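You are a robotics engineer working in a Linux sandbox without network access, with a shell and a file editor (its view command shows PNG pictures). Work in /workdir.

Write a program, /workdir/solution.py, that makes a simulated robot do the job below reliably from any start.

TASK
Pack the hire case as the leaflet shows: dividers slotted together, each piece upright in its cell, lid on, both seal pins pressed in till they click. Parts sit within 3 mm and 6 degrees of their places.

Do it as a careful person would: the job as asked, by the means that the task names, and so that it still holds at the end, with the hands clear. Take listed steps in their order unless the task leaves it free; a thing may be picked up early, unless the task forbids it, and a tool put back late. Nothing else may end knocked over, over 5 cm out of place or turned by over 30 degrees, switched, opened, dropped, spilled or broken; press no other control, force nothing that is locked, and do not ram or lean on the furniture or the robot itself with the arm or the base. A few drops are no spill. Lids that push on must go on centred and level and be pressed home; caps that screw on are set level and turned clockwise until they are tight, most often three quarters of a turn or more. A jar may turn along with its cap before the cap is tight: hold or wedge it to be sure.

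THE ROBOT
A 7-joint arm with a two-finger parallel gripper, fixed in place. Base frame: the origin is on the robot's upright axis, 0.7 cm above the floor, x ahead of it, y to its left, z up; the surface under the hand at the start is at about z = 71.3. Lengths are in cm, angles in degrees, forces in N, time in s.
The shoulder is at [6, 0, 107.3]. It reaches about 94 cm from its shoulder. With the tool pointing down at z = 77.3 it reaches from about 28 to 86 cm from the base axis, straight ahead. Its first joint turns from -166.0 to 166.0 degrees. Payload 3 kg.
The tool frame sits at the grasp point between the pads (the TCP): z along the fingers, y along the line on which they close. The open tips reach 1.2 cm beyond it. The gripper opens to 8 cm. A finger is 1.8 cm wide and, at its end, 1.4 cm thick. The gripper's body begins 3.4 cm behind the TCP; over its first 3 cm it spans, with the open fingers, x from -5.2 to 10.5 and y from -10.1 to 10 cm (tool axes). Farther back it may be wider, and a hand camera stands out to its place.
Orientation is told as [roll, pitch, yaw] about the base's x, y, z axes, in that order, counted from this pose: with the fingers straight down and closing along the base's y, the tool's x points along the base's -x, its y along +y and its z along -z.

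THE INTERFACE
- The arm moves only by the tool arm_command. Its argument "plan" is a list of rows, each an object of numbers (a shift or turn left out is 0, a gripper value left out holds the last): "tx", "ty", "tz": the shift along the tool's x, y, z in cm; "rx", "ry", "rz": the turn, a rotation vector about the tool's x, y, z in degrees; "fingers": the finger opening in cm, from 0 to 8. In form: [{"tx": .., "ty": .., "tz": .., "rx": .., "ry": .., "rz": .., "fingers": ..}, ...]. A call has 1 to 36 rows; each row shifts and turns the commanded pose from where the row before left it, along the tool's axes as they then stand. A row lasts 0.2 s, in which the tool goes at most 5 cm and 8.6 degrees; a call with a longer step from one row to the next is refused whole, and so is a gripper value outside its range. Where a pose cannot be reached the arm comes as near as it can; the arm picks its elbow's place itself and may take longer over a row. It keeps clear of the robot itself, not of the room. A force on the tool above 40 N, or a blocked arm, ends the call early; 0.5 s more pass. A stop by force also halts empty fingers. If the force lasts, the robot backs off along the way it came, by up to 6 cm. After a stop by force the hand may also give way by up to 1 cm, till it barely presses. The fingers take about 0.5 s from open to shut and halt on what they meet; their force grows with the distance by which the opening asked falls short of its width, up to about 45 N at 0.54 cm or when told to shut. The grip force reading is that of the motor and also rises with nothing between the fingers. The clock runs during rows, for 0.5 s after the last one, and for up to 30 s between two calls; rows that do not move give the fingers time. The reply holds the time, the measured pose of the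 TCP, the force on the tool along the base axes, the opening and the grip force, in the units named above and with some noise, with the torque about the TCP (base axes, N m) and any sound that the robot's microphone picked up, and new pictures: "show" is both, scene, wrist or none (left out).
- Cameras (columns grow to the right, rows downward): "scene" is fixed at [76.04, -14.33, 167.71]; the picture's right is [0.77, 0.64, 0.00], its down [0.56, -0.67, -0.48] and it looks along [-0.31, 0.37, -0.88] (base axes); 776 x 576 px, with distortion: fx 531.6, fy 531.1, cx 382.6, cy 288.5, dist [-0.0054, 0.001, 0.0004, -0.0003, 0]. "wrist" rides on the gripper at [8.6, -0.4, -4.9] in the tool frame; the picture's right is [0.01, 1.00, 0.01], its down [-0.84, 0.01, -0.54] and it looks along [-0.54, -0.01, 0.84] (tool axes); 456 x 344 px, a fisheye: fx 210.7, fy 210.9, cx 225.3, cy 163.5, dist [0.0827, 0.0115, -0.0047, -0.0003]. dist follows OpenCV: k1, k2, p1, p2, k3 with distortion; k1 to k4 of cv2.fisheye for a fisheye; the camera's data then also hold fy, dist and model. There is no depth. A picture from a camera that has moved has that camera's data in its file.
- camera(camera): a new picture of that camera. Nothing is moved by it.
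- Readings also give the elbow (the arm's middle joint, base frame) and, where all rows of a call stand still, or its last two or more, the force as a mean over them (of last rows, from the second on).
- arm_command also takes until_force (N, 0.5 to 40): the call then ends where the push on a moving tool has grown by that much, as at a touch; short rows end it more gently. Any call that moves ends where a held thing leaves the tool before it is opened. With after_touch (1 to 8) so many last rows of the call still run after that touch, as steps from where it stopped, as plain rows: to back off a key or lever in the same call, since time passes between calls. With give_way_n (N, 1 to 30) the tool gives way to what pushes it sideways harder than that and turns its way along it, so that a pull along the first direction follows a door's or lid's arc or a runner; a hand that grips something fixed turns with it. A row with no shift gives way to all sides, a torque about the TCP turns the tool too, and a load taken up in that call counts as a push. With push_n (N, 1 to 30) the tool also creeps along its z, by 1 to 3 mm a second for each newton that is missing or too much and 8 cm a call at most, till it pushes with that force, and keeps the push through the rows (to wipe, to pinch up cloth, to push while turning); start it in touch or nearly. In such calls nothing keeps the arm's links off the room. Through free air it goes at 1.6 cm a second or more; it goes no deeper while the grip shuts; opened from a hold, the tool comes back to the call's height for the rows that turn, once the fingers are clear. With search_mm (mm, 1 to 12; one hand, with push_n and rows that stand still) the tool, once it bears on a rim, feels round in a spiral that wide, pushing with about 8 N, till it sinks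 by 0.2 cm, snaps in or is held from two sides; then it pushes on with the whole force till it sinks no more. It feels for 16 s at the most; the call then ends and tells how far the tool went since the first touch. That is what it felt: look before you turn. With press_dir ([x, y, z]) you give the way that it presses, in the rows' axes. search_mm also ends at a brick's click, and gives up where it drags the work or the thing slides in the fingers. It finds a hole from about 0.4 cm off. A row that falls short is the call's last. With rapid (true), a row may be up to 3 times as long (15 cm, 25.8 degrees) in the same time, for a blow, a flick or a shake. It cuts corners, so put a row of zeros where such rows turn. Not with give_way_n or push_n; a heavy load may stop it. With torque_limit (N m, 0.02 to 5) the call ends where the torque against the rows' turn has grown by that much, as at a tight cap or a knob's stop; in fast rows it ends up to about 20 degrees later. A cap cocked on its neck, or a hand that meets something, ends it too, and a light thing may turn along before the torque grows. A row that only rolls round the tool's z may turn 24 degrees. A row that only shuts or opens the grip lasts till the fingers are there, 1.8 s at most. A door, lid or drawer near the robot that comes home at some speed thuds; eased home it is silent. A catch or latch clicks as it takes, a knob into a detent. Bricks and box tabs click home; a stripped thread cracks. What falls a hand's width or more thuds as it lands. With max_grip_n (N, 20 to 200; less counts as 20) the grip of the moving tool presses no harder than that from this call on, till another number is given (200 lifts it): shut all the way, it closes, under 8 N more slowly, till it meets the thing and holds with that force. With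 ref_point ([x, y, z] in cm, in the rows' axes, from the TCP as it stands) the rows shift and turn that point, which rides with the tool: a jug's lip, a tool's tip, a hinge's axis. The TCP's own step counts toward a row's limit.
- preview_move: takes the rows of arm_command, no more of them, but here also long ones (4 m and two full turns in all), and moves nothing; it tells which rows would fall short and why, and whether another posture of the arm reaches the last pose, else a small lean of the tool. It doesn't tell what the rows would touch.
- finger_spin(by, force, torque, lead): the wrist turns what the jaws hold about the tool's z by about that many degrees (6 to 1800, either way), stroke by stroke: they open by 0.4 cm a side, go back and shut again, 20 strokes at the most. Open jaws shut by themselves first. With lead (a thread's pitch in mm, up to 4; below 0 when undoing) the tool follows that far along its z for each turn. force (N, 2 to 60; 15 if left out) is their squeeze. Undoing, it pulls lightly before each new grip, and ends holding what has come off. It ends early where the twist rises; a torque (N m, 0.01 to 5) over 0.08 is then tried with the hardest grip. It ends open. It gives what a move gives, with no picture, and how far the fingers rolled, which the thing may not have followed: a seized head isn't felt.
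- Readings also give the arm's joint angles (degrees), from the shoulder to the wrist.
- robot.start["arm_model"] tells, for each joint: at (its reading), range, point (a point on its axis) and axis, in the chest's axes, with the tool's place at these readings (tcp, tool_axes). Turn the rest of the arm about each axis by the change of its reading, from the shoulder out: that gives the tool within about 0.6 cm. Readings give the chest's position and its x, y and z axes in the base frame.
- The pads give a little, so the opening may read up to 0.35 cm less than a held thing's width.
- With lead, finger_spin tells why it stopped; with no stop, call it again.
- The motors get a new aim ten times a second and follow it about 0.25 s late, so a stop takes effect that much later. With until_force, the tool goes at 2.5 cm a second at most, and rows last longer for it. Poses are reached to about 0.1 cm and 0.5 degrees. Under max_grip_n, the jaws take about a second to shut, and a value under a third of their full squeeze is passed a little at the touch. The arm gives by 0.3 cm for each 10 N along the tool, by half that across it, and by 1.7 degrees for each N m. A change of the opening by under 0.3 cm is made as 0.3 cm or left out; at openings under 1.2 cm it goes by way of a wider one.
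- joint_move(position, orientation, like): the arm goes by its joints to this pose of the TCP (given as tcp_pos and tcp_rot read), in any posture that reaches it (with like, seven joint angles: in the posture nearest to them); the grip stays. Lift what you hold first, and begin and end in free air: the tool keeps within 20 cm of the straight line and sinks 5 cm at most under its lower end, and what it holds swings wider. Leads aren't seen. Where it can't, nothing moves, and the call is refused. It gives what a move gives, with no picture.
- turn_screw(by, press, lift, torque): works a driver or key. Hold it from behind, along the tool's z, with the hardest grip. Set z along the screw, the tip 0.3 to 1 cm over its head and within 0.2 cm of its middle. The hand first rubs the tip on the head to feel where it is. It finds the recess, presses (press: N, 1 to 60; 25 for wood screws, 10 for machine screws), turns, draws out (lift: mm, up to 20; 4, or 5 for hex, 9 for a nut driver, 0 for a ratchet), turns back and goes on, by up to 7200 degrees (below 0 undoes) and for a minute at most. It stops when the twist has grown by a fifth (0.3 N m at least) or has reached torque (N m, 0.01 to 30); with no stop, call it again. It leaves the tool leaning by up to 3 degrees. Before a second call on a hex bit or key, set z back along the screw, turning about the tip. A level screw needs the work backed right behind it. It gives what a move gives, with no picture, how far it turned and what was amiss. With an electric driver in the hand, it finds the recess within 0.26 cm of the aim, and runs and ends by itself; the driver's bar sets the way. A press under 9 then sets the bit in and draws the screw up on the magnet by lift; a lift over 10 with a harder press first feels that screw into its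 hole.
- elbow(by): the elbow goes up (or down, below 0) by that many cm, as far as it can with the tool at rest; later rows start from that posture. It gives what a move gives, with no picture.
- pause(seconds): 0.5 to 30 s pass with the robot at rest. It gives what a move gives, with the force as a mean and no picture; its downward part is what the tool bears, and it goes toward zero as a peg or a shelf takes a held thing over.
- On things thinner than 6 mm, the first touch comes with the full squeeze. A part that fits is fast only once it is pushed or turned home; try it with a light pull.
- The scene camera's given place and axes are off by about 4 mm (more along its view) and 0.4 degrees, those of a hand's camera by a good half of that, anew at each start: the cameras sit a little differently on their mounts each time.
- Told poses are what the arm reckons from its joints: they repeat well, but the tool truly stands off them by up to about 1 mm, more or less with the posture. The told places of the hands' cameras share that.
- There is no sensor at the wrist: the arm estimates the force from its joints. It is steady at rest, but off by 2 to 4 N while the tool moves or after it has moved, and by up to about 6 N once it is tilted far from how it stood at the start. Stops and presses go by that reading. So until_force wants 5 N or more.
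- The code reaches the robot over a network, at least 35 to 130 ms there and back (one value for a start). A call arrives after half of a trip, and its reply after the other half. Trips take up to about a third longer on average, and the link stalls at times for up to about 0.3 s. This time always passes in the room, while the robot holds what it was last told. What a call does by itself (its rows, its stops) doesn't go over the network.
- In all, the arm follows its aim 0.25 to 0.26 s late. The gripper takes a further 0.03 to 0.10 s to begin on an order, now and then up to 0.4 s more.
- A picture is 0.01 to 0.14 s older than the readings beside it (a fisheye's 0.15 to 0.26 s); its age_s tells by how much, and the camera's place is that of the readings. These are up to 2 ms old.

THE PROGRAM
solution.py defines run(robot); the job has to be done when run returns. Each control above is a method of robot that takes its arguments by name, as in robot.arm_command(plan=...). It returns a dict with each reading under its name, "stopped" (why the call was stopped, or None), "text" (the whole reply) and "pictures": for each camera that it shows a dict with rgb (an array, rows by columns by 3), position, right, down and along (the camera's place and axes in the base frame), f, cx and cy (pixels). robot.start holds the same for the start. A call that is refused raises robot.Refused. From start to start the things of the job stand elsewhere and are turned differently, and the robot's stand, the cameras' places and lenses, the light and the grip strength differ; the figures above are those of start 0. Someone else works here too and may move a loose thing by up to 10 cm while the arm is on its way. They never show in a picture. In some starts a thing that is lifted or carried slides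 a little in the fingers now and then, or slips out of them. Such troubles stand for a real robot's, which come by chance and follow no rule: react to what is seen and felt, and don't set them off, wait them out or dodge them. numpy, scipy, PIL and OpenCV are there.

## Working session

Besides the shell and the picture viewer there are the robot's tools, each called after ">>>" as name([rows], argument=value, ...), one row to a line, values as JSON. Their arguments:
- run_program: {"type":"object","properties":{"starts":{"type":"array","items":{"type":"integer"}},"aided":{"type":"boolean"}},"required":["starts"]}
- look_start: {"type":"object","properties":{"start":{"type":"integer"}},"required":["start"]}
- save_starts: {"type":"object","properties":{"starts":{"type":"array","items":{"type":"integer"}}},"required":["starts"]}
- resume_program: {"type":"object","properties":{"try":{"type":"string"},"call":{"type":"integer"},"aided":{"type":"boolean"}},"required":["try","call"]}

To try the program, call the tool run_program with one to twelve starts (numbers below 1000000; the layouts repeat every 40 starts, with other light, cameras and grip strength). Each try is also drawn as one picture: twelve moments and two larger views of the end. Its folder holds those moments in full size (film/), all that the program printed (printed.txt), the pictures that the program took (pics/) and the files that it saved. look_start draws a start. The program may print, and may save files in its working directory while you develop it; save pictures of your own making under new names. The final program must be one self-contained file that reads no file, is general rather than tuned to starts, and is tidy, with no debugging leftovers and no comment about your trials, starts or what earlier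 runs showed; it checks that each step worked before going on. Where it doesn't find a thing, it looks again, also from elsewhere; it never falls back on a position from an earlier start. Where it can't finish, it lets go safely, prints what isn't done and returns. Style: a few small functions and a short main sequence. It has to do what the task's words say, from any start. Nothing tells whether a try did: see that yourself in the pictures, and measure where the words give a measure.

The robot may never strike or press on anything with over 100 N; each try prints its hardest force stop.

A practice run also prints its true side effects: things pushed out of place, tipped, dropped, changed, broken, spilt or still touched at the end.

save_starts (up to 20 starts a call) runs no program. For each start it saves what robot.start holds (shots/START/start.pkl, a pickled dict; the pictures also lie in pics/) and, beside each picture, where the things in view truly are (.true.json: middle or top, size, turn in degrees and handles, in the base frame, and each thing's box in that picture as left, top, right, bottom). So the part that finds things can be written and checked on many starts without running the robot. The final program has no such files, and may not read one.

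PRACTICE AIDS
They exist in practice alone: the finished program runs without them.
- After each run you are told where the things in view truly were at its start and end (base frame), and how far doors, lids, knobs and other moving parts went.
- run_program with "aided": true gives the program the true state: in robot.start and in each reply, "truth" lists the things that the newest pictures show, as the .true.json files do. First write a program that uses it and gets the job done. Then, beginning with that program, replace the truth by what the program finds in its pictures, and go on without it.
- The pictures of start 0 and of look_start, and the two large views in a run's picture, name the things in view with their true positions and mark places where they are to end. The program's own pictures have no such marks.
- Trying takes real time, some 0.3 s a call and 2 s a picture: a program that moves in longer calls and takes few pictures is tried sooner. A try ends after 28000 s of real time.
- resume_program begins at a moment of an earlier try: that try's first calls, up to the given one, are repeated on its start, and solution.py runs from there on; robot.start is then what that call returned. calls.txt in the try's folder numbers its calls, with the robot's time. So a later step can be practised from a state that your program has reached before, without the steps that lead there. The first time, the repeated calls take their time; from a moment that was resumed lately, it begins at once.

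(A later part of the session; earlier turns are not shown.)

```bash
cd /workdir && wc -l src/*.py && cat dev/mk.sh dev/harness.py dev/sub.py
```

```text
   395 src/a_base.py
   158 src/a_fit.py
   118 src/b_case.py
   217 src/c_cups.py
   208 src/d_parts.py
   325 src/e_bench.py
    75 src/f_case.py
   285 src/g_dividers.py
   183 src/h_cups.py
    60 src/i_lid.py
   148 src/j_pins.py
    45 src/z_main.py
  2217 total
#!/bin/bash
# mk.sh [extra files] : builds sol.py and solution.py
cd /workdir; cat src/*.py > sol.py; cat sol.py "$@" > solution.py; python3 -m py_compile solution.py


# ---- dev harness
import pickle as _pk, traceback as _tb, sys as _sys, time as _time, builtins as _b
_LOG = []; _OUT = []; LIMIT = globals().get("LIMIT", 1500)
def print(*a):
    with np.printoptions(precision=2, suppress=True, linewidth=220):
        _OUT.append('[%d] ' % len(_LOG) + ' '.join(str(x) for x in a))
def _slim(o):
    o = dict(o); o['pictures'] = {k: {a: b for a, b in p.items() if a != 'rgb'} for k, p in (o.get('pictures') or {}).items()}
    return o
class _Spy:
    def __init__(s, r):
        s._r = r; s.start = r.start; s.Refused = r.Refused; _LOG.append(('start', {}, _slim(r.start), ''))
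    def __getattr__(s, name):
        def call(**kw):
            if len(_LOG) > LIMIT: raise RuntimeError("call limit")
            o = getattr(s._r, name)(**kw)
            st = [f.name for f in _tb.extract_stack()]; st = st[st.index('run') + 2:-1]
            _LOG.append((name, kw, _slim(o), '/'.join(st)))
            return o
        return call
_run = run
def run(robot):
    t0 = _time.process_time()
    try:
        _run(_Spy(robot))
    except Exception:
        _OUT.append(_tb.format_exc()); _b.print(_OUT[-1][-500:])
    finally:
        _OUT.append('cpu %.0f calls %d pics %d' % (_time.process_time() - t0, len(_LOG), sum(len(l[2]['pictures']) for l in _LOG)))
        _pk.dump(_LOG, open('log.pkl', 'wb')); open('out.txt', 'w').write('\n'.join(_OUT) + '\n'); _b.print(_OUT[-1])
def sub(p,a,b,n=1):
    p='/workdir/src/'+p if '/' not in p else p
    s=open(p).read(); assert a in s,(p,a); open(p,'w').write(s.replace(a,b,n))
def cut(p,a,b,new):
    """replaces from a up to (not including) b; b None = the end"""
    p='/workdir/src/'+p; s=open(p).read(); i=s.index(a); j=len(s) if b is None else s.index(b,i+1); open(p,'w').write(s[:i]+new+s[j:])
```

```bash
cd /workdir && cat src/a_base.py src/a_fit.py
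```

```text
"""Packs the hire case: dividers, twelve pieces, the lid and both seal pins.

Lengths are in cm and angles in degrees. The parts' sizes are nominal ones; they are
multiplied by a scale that is measured on the case.
"""
from contextlib import suppress
from dataclasses import dataclass, field, replace
from functools import cached_property, partial
from itertools import chain, islice, product

import cv2
import numpy as np
from scipy import ndimage
from scipy.optimize import least_squares
from scipy.spatial.transform import Rotation

X, Y, Z = np.eye(3)

# The robot.
DOWN = np.diag([-1.0, 1.0, -1.0])
SHOULDER = np.array([6.0, 0.0, 107.3])
WRIST_BEHIND, WRIST_ASIDE, WRIST_REACH = 20.7, 8.8, (21.5, 71.5)
YAW_RANGE = (-95.0, 185.0)      # in which the hand turns easily, against the arm's heading
TIP, FINGER_WIDTH, FINGER_THICKNESS = 1.2, 1.8, 1.4
ROUGH_WORK_HEIGHT = 72.5        # only where the search begins

# The parts. The case's frame lies on the mat under its middle, with x along the case.
MAT_SIZE, MAT_THICKNESS = np.array([84.8, 33.6]), 0.6
CELL, WALL, FLOOR = 6.0, 0.3, 0.4
RIM = np.array([12.15, 9.15, 4.4])
LEDGE = np.array([12.75, 9.75, 3.2])
LUG = np.array([15.8, 1.5, 3.2])
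HOLE_X, HOLE_RADIUS = 14.65, 0.4


class Trouble(Exception):
    """A step didn't work out."""


class NoRoom(Trouble):
    """The hand can't get to a thing as it is."""


class OutOfReach(Trouble):
    """The arm can't follow a move in its present posture."""


# ---------------------------------------------------------------- geometry

def unit(v):
    return v / np.maximum(np.linalg.norm(v, axis=-1, keepdims=True), 1e-9)


def norm(v):
    return np.linalg.norm(v, axis=-1)


def flat(v):
    return v * [1.0, 1.0, 0.0]


def turn(vector):
    """The matrix of a rotation vector."""
    return cv2.Rodrigues(np.radians(np.asarray(vector, float)))[0]


def turn_vector(matrix):
    return Rotation.from_matrix(matrix).as_rotvec(degrees=True)


def swing(a, b):
    """The shortest rotation vector that takes direction a to direction b."""
    axis = np.cross(a, b)
    return unit(axis) * np.degrees(np.arctan2(norm(axis), a @ b))


def heading(v):
    return np.degrees(np.arctan2(v[1], v[0]))


def towards(yaw):
    return turn(yaw * Z)[:, 0]


def wrap(angle, period=360.0):
    return (angle + period / 2) % period - period / 2


@dataclass
class Pose:
    """A place and axes; pose @ pose composes, pose(points) maps points out of the frame."""
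    p: np.ndarray
    R: np.ndarray = field(default_factory=lambda: np.eye(3))

    def __call__(self, points):
        return self.p + np.asarray(points) @ self.R.swapaxes(-1, -2)

    def __matmul__(self, other):
        return Pose(self(other.p), self.R @ other.R)

    def local(self, points):
        return (points - self.p) @ self.R

    def inverse(self):
        return Pose(-self.p @ self.R, self.R.T)

    def shifted(self, by):
        return Pose(self.p + by, self.R)

    def nudged(self, step):
        """Shifted by step[:3] and turned by step[3:6], in its own axes."""
        return self @ Pose(np.asarray(step[:3], float), turn(step[3:6]))

    def step_to(self, other):
        """The step by which this pose is nudged to the other."""
        return np.r_[self.local(other.p), turn_vector(self.R.T @ other.R)]

    @property
    def yaw(self):
        return heading(self.R[:, 0])


def grid(xs, ys, z=0.0):
    """Points on a level plane, as rows (y) by columns (x) by 3."""
    x, y = np.meshgrid(xs, ys)
    return np.stack([x, y, np.full(x.shape, z)], -1)


# ---------------------------------------------------------------- pictures

def sample(image, pixels):
    """The image's values at pixels of any shape, interpolated."""
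    spots = pixels.reshape(-1, 2).astype(np.float32)
    padded = np.pad(spots, ((0, -len(spots) % 512 or 512), (0, 0))).reshape(-1, 512, 2)
    values = cv2.remap(image, padded, None, cv2.INTER_LINEAR, borderMode=cv2.BORDER_REPLICATE)
    values = values.reshape((-1,) + image.shape[2:])[:len(spots)]
    return values.reshape(pixels.shape[:-1] + image.shape[2:])


class View:
    """A picture with its camera. Colours are logarithms, so that light only adds to them."""

    def __init__(self, picture, mount=None, tool=None, opening=None):
        self.data, self.tool = picture, tool
        self.mount = np.zeros(6) if mount is None else mount
        axes = np.array([picture["right"], picture["down"], picture["along"]]).T
        self.told = Pose(np.array(picture["position"]), Rotation.from_matrix(axes).as_matrix())
        self.colour = cv2.GaussianBlur(np.log(picture["rgb"].astype(np.float32) + 12), (0, 0), 0.6)
        self.clear = self._clear_pixels(opening)
        self.usual = np.median(self.colour[self.clear > 0], 0)

    @property
    def camera(self):
        return self.told.nudged(self.mount)

    @cached_property
    def grain(self):
        """The direction of the edge at each pixel, however faint it is, as a vector at twice its normal's angle."""
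        dx, dy = (cv2.Scharr(self.colour @ LIGHT, -1, *order) for order in ((1, 0), (0, 1)))
        tensor = cv2.GaussianBlur(np.dstack([dx * dx - dy * dy, 2 * dx * dy, dx * dx + dy * dy]), (0, 0), 0.7)
        return tensor[..., :2] / (tensor[..., 2:] + 2 * np.median(tensor[self.clear > 0, 2]) + 1e-9)

    def project(self, points):
        x, y, z = np.moveaxis(self.camera.local(points), -1, 0)
        data, k = self.data, self.data["dist"]
        r = np.hypot(x, y) + 1e-9
        if data["model"] == "fisheye":
            t = np.minimum(np.arctan2(r, z), 1.5)
            gain = t * np.polyval([k[3], k[2], k[1], k[0], 1], t * t) / r
        else:
            t = np.minimum(r / np.maximum(z, 1e-3), 1.5)
            gain = t * np.polyval([k[4], k[1], k[0], 1], t * t) / r
        return np.stack([data["f"] * gain * x + data["cx"], data["fy"] * gain * y + data["cy"]], -1)

    def shows(self, pixels):
        return sample(self.clear, pixels) > 0.99

    def blot(self, mask, points):
        """Zeroes the mask where the convex hull of the points appears."""
        hull = cv2.convexHull(np.round(self.project(points)).astype(np.int32))
        cv2.fillConvexPoly(mask, hull, 0)

    def _clear_pixels(self, opening):
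        """1 where the picture shows the room: not its border, its black corners or the hand."""
        dark = cv2.blur(self.data["rgb"].max(2), (5, 5)) < 12
        patches = ndimage.label(dark)[0]
        corners = patches[[0, 0, -1, -1], [0, -1, 0, -1]]
        mask = np.float32(~(dark & np.isin(patches, corners)))
        if self.tool is not None:
            for solid in hand_solids(opening):
                self.blot(mask, self.tool(solid))
        return cv2.erode(mask, np.ones((9, 9)), borderValue=0)


def box_corners(xs, ys, zs):
    return np.array(list(product(xs, ys, zs)), float)


def hand_solids(opening):
    """Convex pieces of the fingers and of the palm, in the tool's frame."""
    solids = [box_corners((-2.4, 2.4), (y, y + 2), (-3.4, -7)) for y in range(-10, 10, 2)]
    for side in (-1, 1):
        inner = opening / 2 - 0.1
        tip = box_corners((-1, 1), side * (inner + np.array([0, 1.7])), (TIP, -0.9))
        root = box_corners((-1.2, 1.2), side * (inner + np.array([0, 2.9])), (-2.4, -3.8))
        solids += [tip, np.vstack([tip[1::2], root])]
    return solids


# ---------------------------------------------------------------- the arm

def hand(yaw, pitch=0.0):
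    """The tool's axes with the camera facing yaw; pitch raises the camera's side."""
    return turn(yaw * Z) @ turn(pitch * Y) @ DOWN


def outward(point):
    return heading(point - SHOULDER)


def polar(pose):
    """A tool pose as heading, radius, height, the hand's own yaw and its lean."""
    azimuth = outward(pose.p)
    axes = turn(-azimuth * Z) @ pose.R
    lean = swing(-Z, axes[:, 2])
    middle = np.mean(YAW_RANGE)
    yaw = wrap(heading(-(turn(-lean) @ axes)[:, 0]) - middle) + middle
    return np.array([azimuth, norm(flat(pose.p - SHOULDER)), pose.p[2], yaw, *lean[:2]])


def from_polar(values):
    azimuth, radius, height, yaw, *lean = values
    return Pose(flat(SHOULDER) + radius * towards(azimuth) + height * Z,
                turn(azimuth * Z) @ turn([*lean, 0]) @ hand(yaw))


def stretch(pose):
    """The distance from the shoulder to the wrist."""
    along = pose.R[:, 2]
    behind = pose.p - WRIST_BEHIND * along - SHOULDER
    return norm(behind - WRIST_ASIDE * unit(behind - (behind @ along) * along))


def strain(pose):
    """How awkward a pose is for the arm: 0 in the middle of its ranges, infinite beyond them."""
    yaw, length = polar(pose)[3], stretch(pose)
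    if not WRIST_REACH[0] < length < WRIST_REACH[1]:
        return np.inf
    return max(YAW_RANGE[0] - yaw, yaw - YAW_RANGE[1], 0) / 10 + abs(yaw - np.mean(YAW_RANGE)) / 400


def within_reach(pose):
    """The pose, moved towards or away from the robot as far as the arm's length asks."""
    out = towards(outward(pose.p))
    for _ in range(60):
        excess = stretch(pose) - np.clip(stretch(pose), *WRIST_REACH)
        if abs(excess) < 0.01:
            break
        pose = pose.shifted(-excess * out)
    return pose


def straight(start, end, step):
    """Poses along a straight line, one for each row."""
    spin = turn_vector(start.R.T @ end.R)
    count = int(max(norm(end.p - start.p) / step, norm(spin) / min(8.0, 8 * step))) + 1
    return [Pose(start.p + t * (end.p - start.p), start.R @ turn(t * spin))
            for t in np.arange(1, count + 1) / count]


def sweep(start, end):
    """Poses on an arc round the robot, on which the last joint stays in its range."""
    a, b = polar(start), polar(end)
    change = b - a
    way = norm([np.radians(change[0]) * max(a[1], b[1]), change[1], change[2]])
    spin = abs(change[0] + change[3]) + norm(change[4:])
    count = int(max(way / 4.4, spin / 7.8)) + 1
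    knots = [within_reach(from_polar(a + change * i / count)) for i in range(1, count)]
    return [pose for p, q in zip([start] + knots, knots + [end]) for pose in straight(p, q, 4.9)]


def rows_through(poses):
    names = ("tx", "ty", "tz", "rx", "ry", "rz")
    return [dict(zip(names, a.step_to(b).tolist())) for a, b in zip(poses, poses[1:])]


def squeeze(width):
    """The opening to ask for in order to hold a thing of this width."""
    return max(0.4 * width - 0.1, 0.03)


class Arm:
    """Moves the tool by absolute poses and keeps the latest readings."""

    def __init__(self, robot):
        self.robot = robot
        self.mount = np.zeros(6)        # correction of the hand camera's told pose
        self._read(robot.start)
        self.aim = self.pose
        self.eye = self.pose.local(np.array(robot.start["pictures"]["wrist"]["position"]))

    def _read(self, reply):
        self.reply, self.opening, self.force = reply, reply["width"], np.array(reply["ft_force"])
        turned = Rotation.from_euler("xyz", reply["tcp_rot"], degrees=True).as_matrix()
        self.pose = Pose(np.array(reply["tcp_pos"], float), turned @ DOWN)

    def _command(self, name, **arguments):
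        try:
            self._read(getattr(self.robot, name)(**arguments))
        except self.robot.Refused as refusal:
            raise Trouble(str(refusal)) from refusal

    def view(self):
        return View(self.reply["pictures"]["wrist"], self.mount, self.pose, self.opening)

    def follow(self, poses, fingers=None, show="none", until_force=None):
        """Runs through the poses. Returns False where a touch, as asked for, ended that early."""
        guard = {"until_force": until_force} if until_force else {}
        for first in range(0, len(poses), 36):
            start, part = self.aim, poses[first:first + 36]
            rows = rows_through([start] + part)
            if fingers is not None:
                rows[0]["fingers"] = float(np.clip(fingers, 0, 8))
            self._command("arm_command", plan=rows, show="none" if poses[first + 36:] else show, **guard)
            self.aim = part[-1]
            if "as much as was asked" in (self.reply["stopped"] or ""):
                way = unit(self.aim.p - start.p)
                nearest = min([start] + part, key=lambda pose: norm(pose.step_to(self.pose)))
                self.aim = nearest.shifted((self.pose.p - nearest.p) @ way * way)
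                return False
            self._check_stop()
        return True

    def trim(self):
        """Draws the reckoned aim towards the measured pose; for an arm at rest in free air."""
        error = self.aim.step_to(self.pose)
        self.aim = self.aim.nudged(error if norm(error[:3]) > 0.3 or norm(error[3:]) > 1 else 0.3 * error)

    def grip(self, *openings):
        """Moves the fingers through the openings, one for each row."""
        rows = [{"fingers": float(min(opening, 8))} for opening in openings + openings[-1:] * 2]
        self._command("arm_command", plan=rows)
        self._check_stop()

    def close_on(self, width):
        """Comes up to a thing of this width before squeezing it, so that the pads don't strike it."""
        near = width + 0.05
        squeezes = np.arange(near, max(squeeze(width) + 0.3, near - 1), -0.32)
        self.grip(*np.arange(near, self.opening - 0.3, 0.6)[::-1], near, *squeezes, squeeze(width))

    def _check_stop(self):
        if self.reply["stopped"] or "out of reach" in self.reply["text"]:
            self.aim = self.pose
            raise Trouble(self.reply["stopped"]) if self.reply["stopped"] else OutOfReach("a pose is out of reach")

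    def feel(self, pose, force=7, step=0.5):
        """Goes slowly towards the pose. Returns whether it got there without meeting anything."""
        return self.follow(straight(self.aim, pose, step), until_force=force)

    def shift(self, by, step=0.7):
        self.follow(straight(self.aim, self.aim.shifted(by), step))

    def sink(self, depth, force=6, step=0.2):
        """Goes down until it meets something, by the depth at most. Returns whether it did."""
        return not self.feel(self.aim.shifted(-depth * Z), force, step)

    def is_wound_up(self):
        return abs(self.reply["joint angles"][2]) > 80

    def unwind(self, pose):
        """Goes to the pose with the elbow over the arm's line again; the hand needs room for that."""
        angles = Rotation.from_matrix(pose.R @ DOWN).as_euler("xyz", degrees=True)
        self._command("joint_move", position=pose.p.tolist(), orientation=angles.tolist(),
                      like=[float(outward(pose.p)), 0, 0, 110, 0, 70, 0])
        self.aim = self.pose

    def route(self, pose, height):
        """Poses that lead up to the height, across and down to the pose."""
        if norm(flat(pose.p - self.aim.p)) < 1.5 and norm(turn_vector(self.aim.R.T @ pose.R)) < 5:
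            return straight(self.aim, pose, 2.5)
        up = within_reach(self.aim.shifted(max(height - self.aim.p[2], 0) * Z))
        over = within_reach(pose.shifted(max(height - pose.p[2], 0) * Z))
        return straight(self.aim, up, 2.5) + sweep(up, over) + straight(over, pose, 2.0)

    def can_follow(self, poses):
        knots = poses[::-(len(poses) // 36 + 1)][::-1]
        return "would fall short" not in self.robot.preview_move(plan=rows_through([self.aim] + knots))

    def vantages(self, target, distance, yaw, slant):
        """Poses whose camera looks down on the target, those nearest to the yaw and slant first."""
        for extra, aside, ahead in product((0, 8, -8, 16, -16, 24, 32, 40), (0, 30, -30), (28, 38, 18)):
            facing = outward(target) + yaw + aside
            ray = turn(facing * Z) @ turn(-(slant + extra) * Y) @ -Z
            axes = hand(facing, ahead - slant - extra)
            yield Pose(target - distance * ray - axes @ self.eye, axes)


# ---------------------------------------------------------------- fitting models to pictures
# An edge is a pair of close points, directed so that the thing lies to its left.

GREEN = np.array([-0.4, 1.0, -0.6], np.float32)
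RED = np.array([1.0, -1.0, 0.0], np.float32)
BLUE = np.array([-0.5, -0.5, 1.0], np.float32)
ORANGE = np.array([1.0, -0.5, -0.5], np.float32)
LIGHT = np.full(3, 1 / 3, np.float32)
TAN = LIGHT / 2 + ORANGE


def more(colour):
    """The contrast of a thing that has more of this colour than what is beside it."""
    return lambda steps, zoom: steps @ colour


def differs(steps, zoom):
    """The contrast of a thing of any colour."""
    return norm(steps) / np.sqrt(3)


def stripe(colour, width):
    """The contrast of a narrow face whose middle runs along the edge."""
    def contrast(steps, zoom):
        rise, half = steps @ colour, round(2 * np.clip(width * zoom, 2, 8))
        return np.sqrt(np.roll(rise, half, 1).clip(0) * np.roll(-rise, -half, 1).clip(0))
    return contrast


def edges_along(corners, spacing):
    """Edges at even distances along a chain of points."""
    corners = np.asarray(corners, float)
    way = np.r_[0, np.cumsum(norm(np.diff(corners, axis=0)))]
    count = max(round(way[-1] / spacing), 1)
    at = (np.arange(count)[:, None] + [0.5, 0.52]) * way[-1] / count
    return np.stack([np.interp(at, way, column) for column in corners.T], -1)


def ring(radius, z=0.0, count=36):
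    angles = np.linspace(0, 2 * np.pi, count + 1)
    return np.c_[radius * np.cos(angles), radius * np.sin(angles), np.full(count + 1, z)]


def rectangle(x, y, z):
    return np.array([[x, -y, z], [x, y, z], [-x, y, z], [-x, -y, z], [x, -y, z]])


def both_ends(edges):
    return np.vstack([edges, edges * [-1, -1, 1]])


def silhouette(view, pose, solids, spacing):
    """The edges round the picture of a thing that is made of convex solids."""
    hulls = [solid[cv2.convexHull(np.float32(view.project(pose(solid))), None, True, False)[:, 0]]
             for solid in solids]
    parts = [unhidden(view, pose, edges_along(np.vstack([hull, hull[:1]]), spacing),
                      [pose(other) for other in hulls if other is not hull]) for hull in hulls]
    return np.vstack(parts)


def unhidden(view, pose, edges, solids):
    """Those of a thing's edges that the solids don't cover."""
    mask = np.ones_like(view.clear)
    for solid in solids:
        view.blot(mask, solid)
    return edges[sample(mask, view.project(pose(edges[:, 0]))) > 0.99]


def edge_pixels(view, edges):
    """Where edges appear, and their normals towards the thing."""
    ends = view.project(edges)
    along = unit(ends[..., 1, :] - ends[..., 0, :])
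    return ends[..., 0, :], along[..., ::-1] * [1, -1]


def alignment(view, pixels, normals):
    """From 1 where the picture has edges with these normals to -1 where its edges run across them."""
    return np.real(sample(view.grain, pixels) @ [1, -1j] * (normals @ [1, 1j]) ** 2)


def find_edges(view, edges, contrast, span):
    """The best step in colour within span pixels of each edge: pixels, normals and strengths."""
    pixels, normals = edge_pixels(view, edges)
    offsets = np.arange(-span - 5, span + 5.1, 0.25)
    line = pixels[:, None] + offsets[:, None] * normals[:, None]
    aside = normals[:, None, ::-1] * [1, -1]
    colours = np.mean([sample(view.colour, line + k * aside) for k in (-1, 0, 1)], 0)
    zoom = view.data["f"] * np.sum(1 / norm(edges[:, 0] - view.told.p)) / max(len(edges), 1)
    steps = contrast(ndimage.gaussian_filter1d(colours[:, 6:] - colours[:, :-6], 1.0, axis=1), zoom)
    before, here, after, offsets = steps[:, 16:-18], steps[:, 17:-17], steps[:, 18:-16], offsets[20:-20]
    peaks = np.where((here >= before) & (here > after), np.maximum(here, 0), 0)
    best = np.arange(len(edges)), np.argmax(np.sqrt(peaks) / (1 + (offsets / span) ** 2), 1)
    bend = np.minimum(before - 2 * here + after, -1e-9)
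    found = offsets[best[1]] + np.clip((before - after) / bend, -1, 1)[best] / 8
    return pixels + found[:, None] * normals, normals, peaks[best]


@dataclass
class Fit:
    pose: Pose
    growth: float       # the thing's size against the model's
    support: float      # the share of the edges in view that are where the model has them


def refine(views, pose, model, doubt, spans=(5, 3, 2)):
    """Moves a model until its edges meet those in the pictures.

    model(view, pose) lists (edges, contrast). doubt tells how unsure the start is: three shifts
    and three turns in the thing's axes, then, if wanted, its growth and the hand camera's mount.
    """
    doubt = np.pad(np.array(doubt, float), (0, 13 - len(doubt)))
    spread = np.diag(doubt)[:, doubt > 0]
    mount, first_mount = views[0].mount, views[0].mount.copy()

    def apply(free):
        values = spread @ free
        mount[:] = first_mount + values[7:]
        return pose.nudged(values), 1 + values[6]

    def misses(free):
        placed, growth = apply(free)
        return np.concatenate([np.sum((view.project(placed(points * growth)) - pixels) * normals, 1)
                               for view, points, pixels, normals in matches])

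    def cost(free):
        miss = misses(free) / (0.25 * span)
        return np.r_[np.sign(miss) * np.sqrt(np.log1p(miss ** 2)), free]

    free = np.zeros(spread.shape[1])
    for span in spans:
        (placed, growth), matches, in_view = apply(free), [], 0
        for view in views:
            parts, slack = [], np.clip(20 / norm(view.camera.p - placed.p), 1, 2)
            for edges, contrast in model(view, placed):
                edges = edges[view.shows(view.project(placed(edges[:, 0] * growth)))]
                pixels, normals, strength = find_edges(view, placed(edges * growth), contrast, slack * span)
                parts.append([values[strength > 0.03] for values in (edges[:, 0], pixels, normals / slack)])
                in_view += len(edges)
            matches.append((view, *map(np.vstack, zip(*parts))))
        free = least_squares(cost, free, method="lm", ftol=1e-3).x
    return Fit(*apply(free), np.sum(np.abs(misses(free)) < 0.9) / max(in_view, 12))


def best_fit(views, guesses, model, doubt, spans):
    return max((refine(views, guess, model, doubt, spans) for guess in guesses), key=lambda fit: fit.support)


def maximise(score, spread, count, rounds):
    """A narrowing random search round zero, for a score of many guesses at once. Returns the best score and guess."""
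    random, kept = np.random.default_rng(0), min(count // 10, 20)
    guesses = spread * random.normal(size=(count, len(spread)))
    for share in np.geomspace(0.4, 0.02, rounds):
        scores = score(guesses)
        best = guesses[np.argsort(-scores)[:kept]]
        guesses = np.vstack([best, np.repeat(best, 12, 0) + share * random.normal(size=(12 * kept, len(spread))) * spread])
    return scores.max(), best[0]
```

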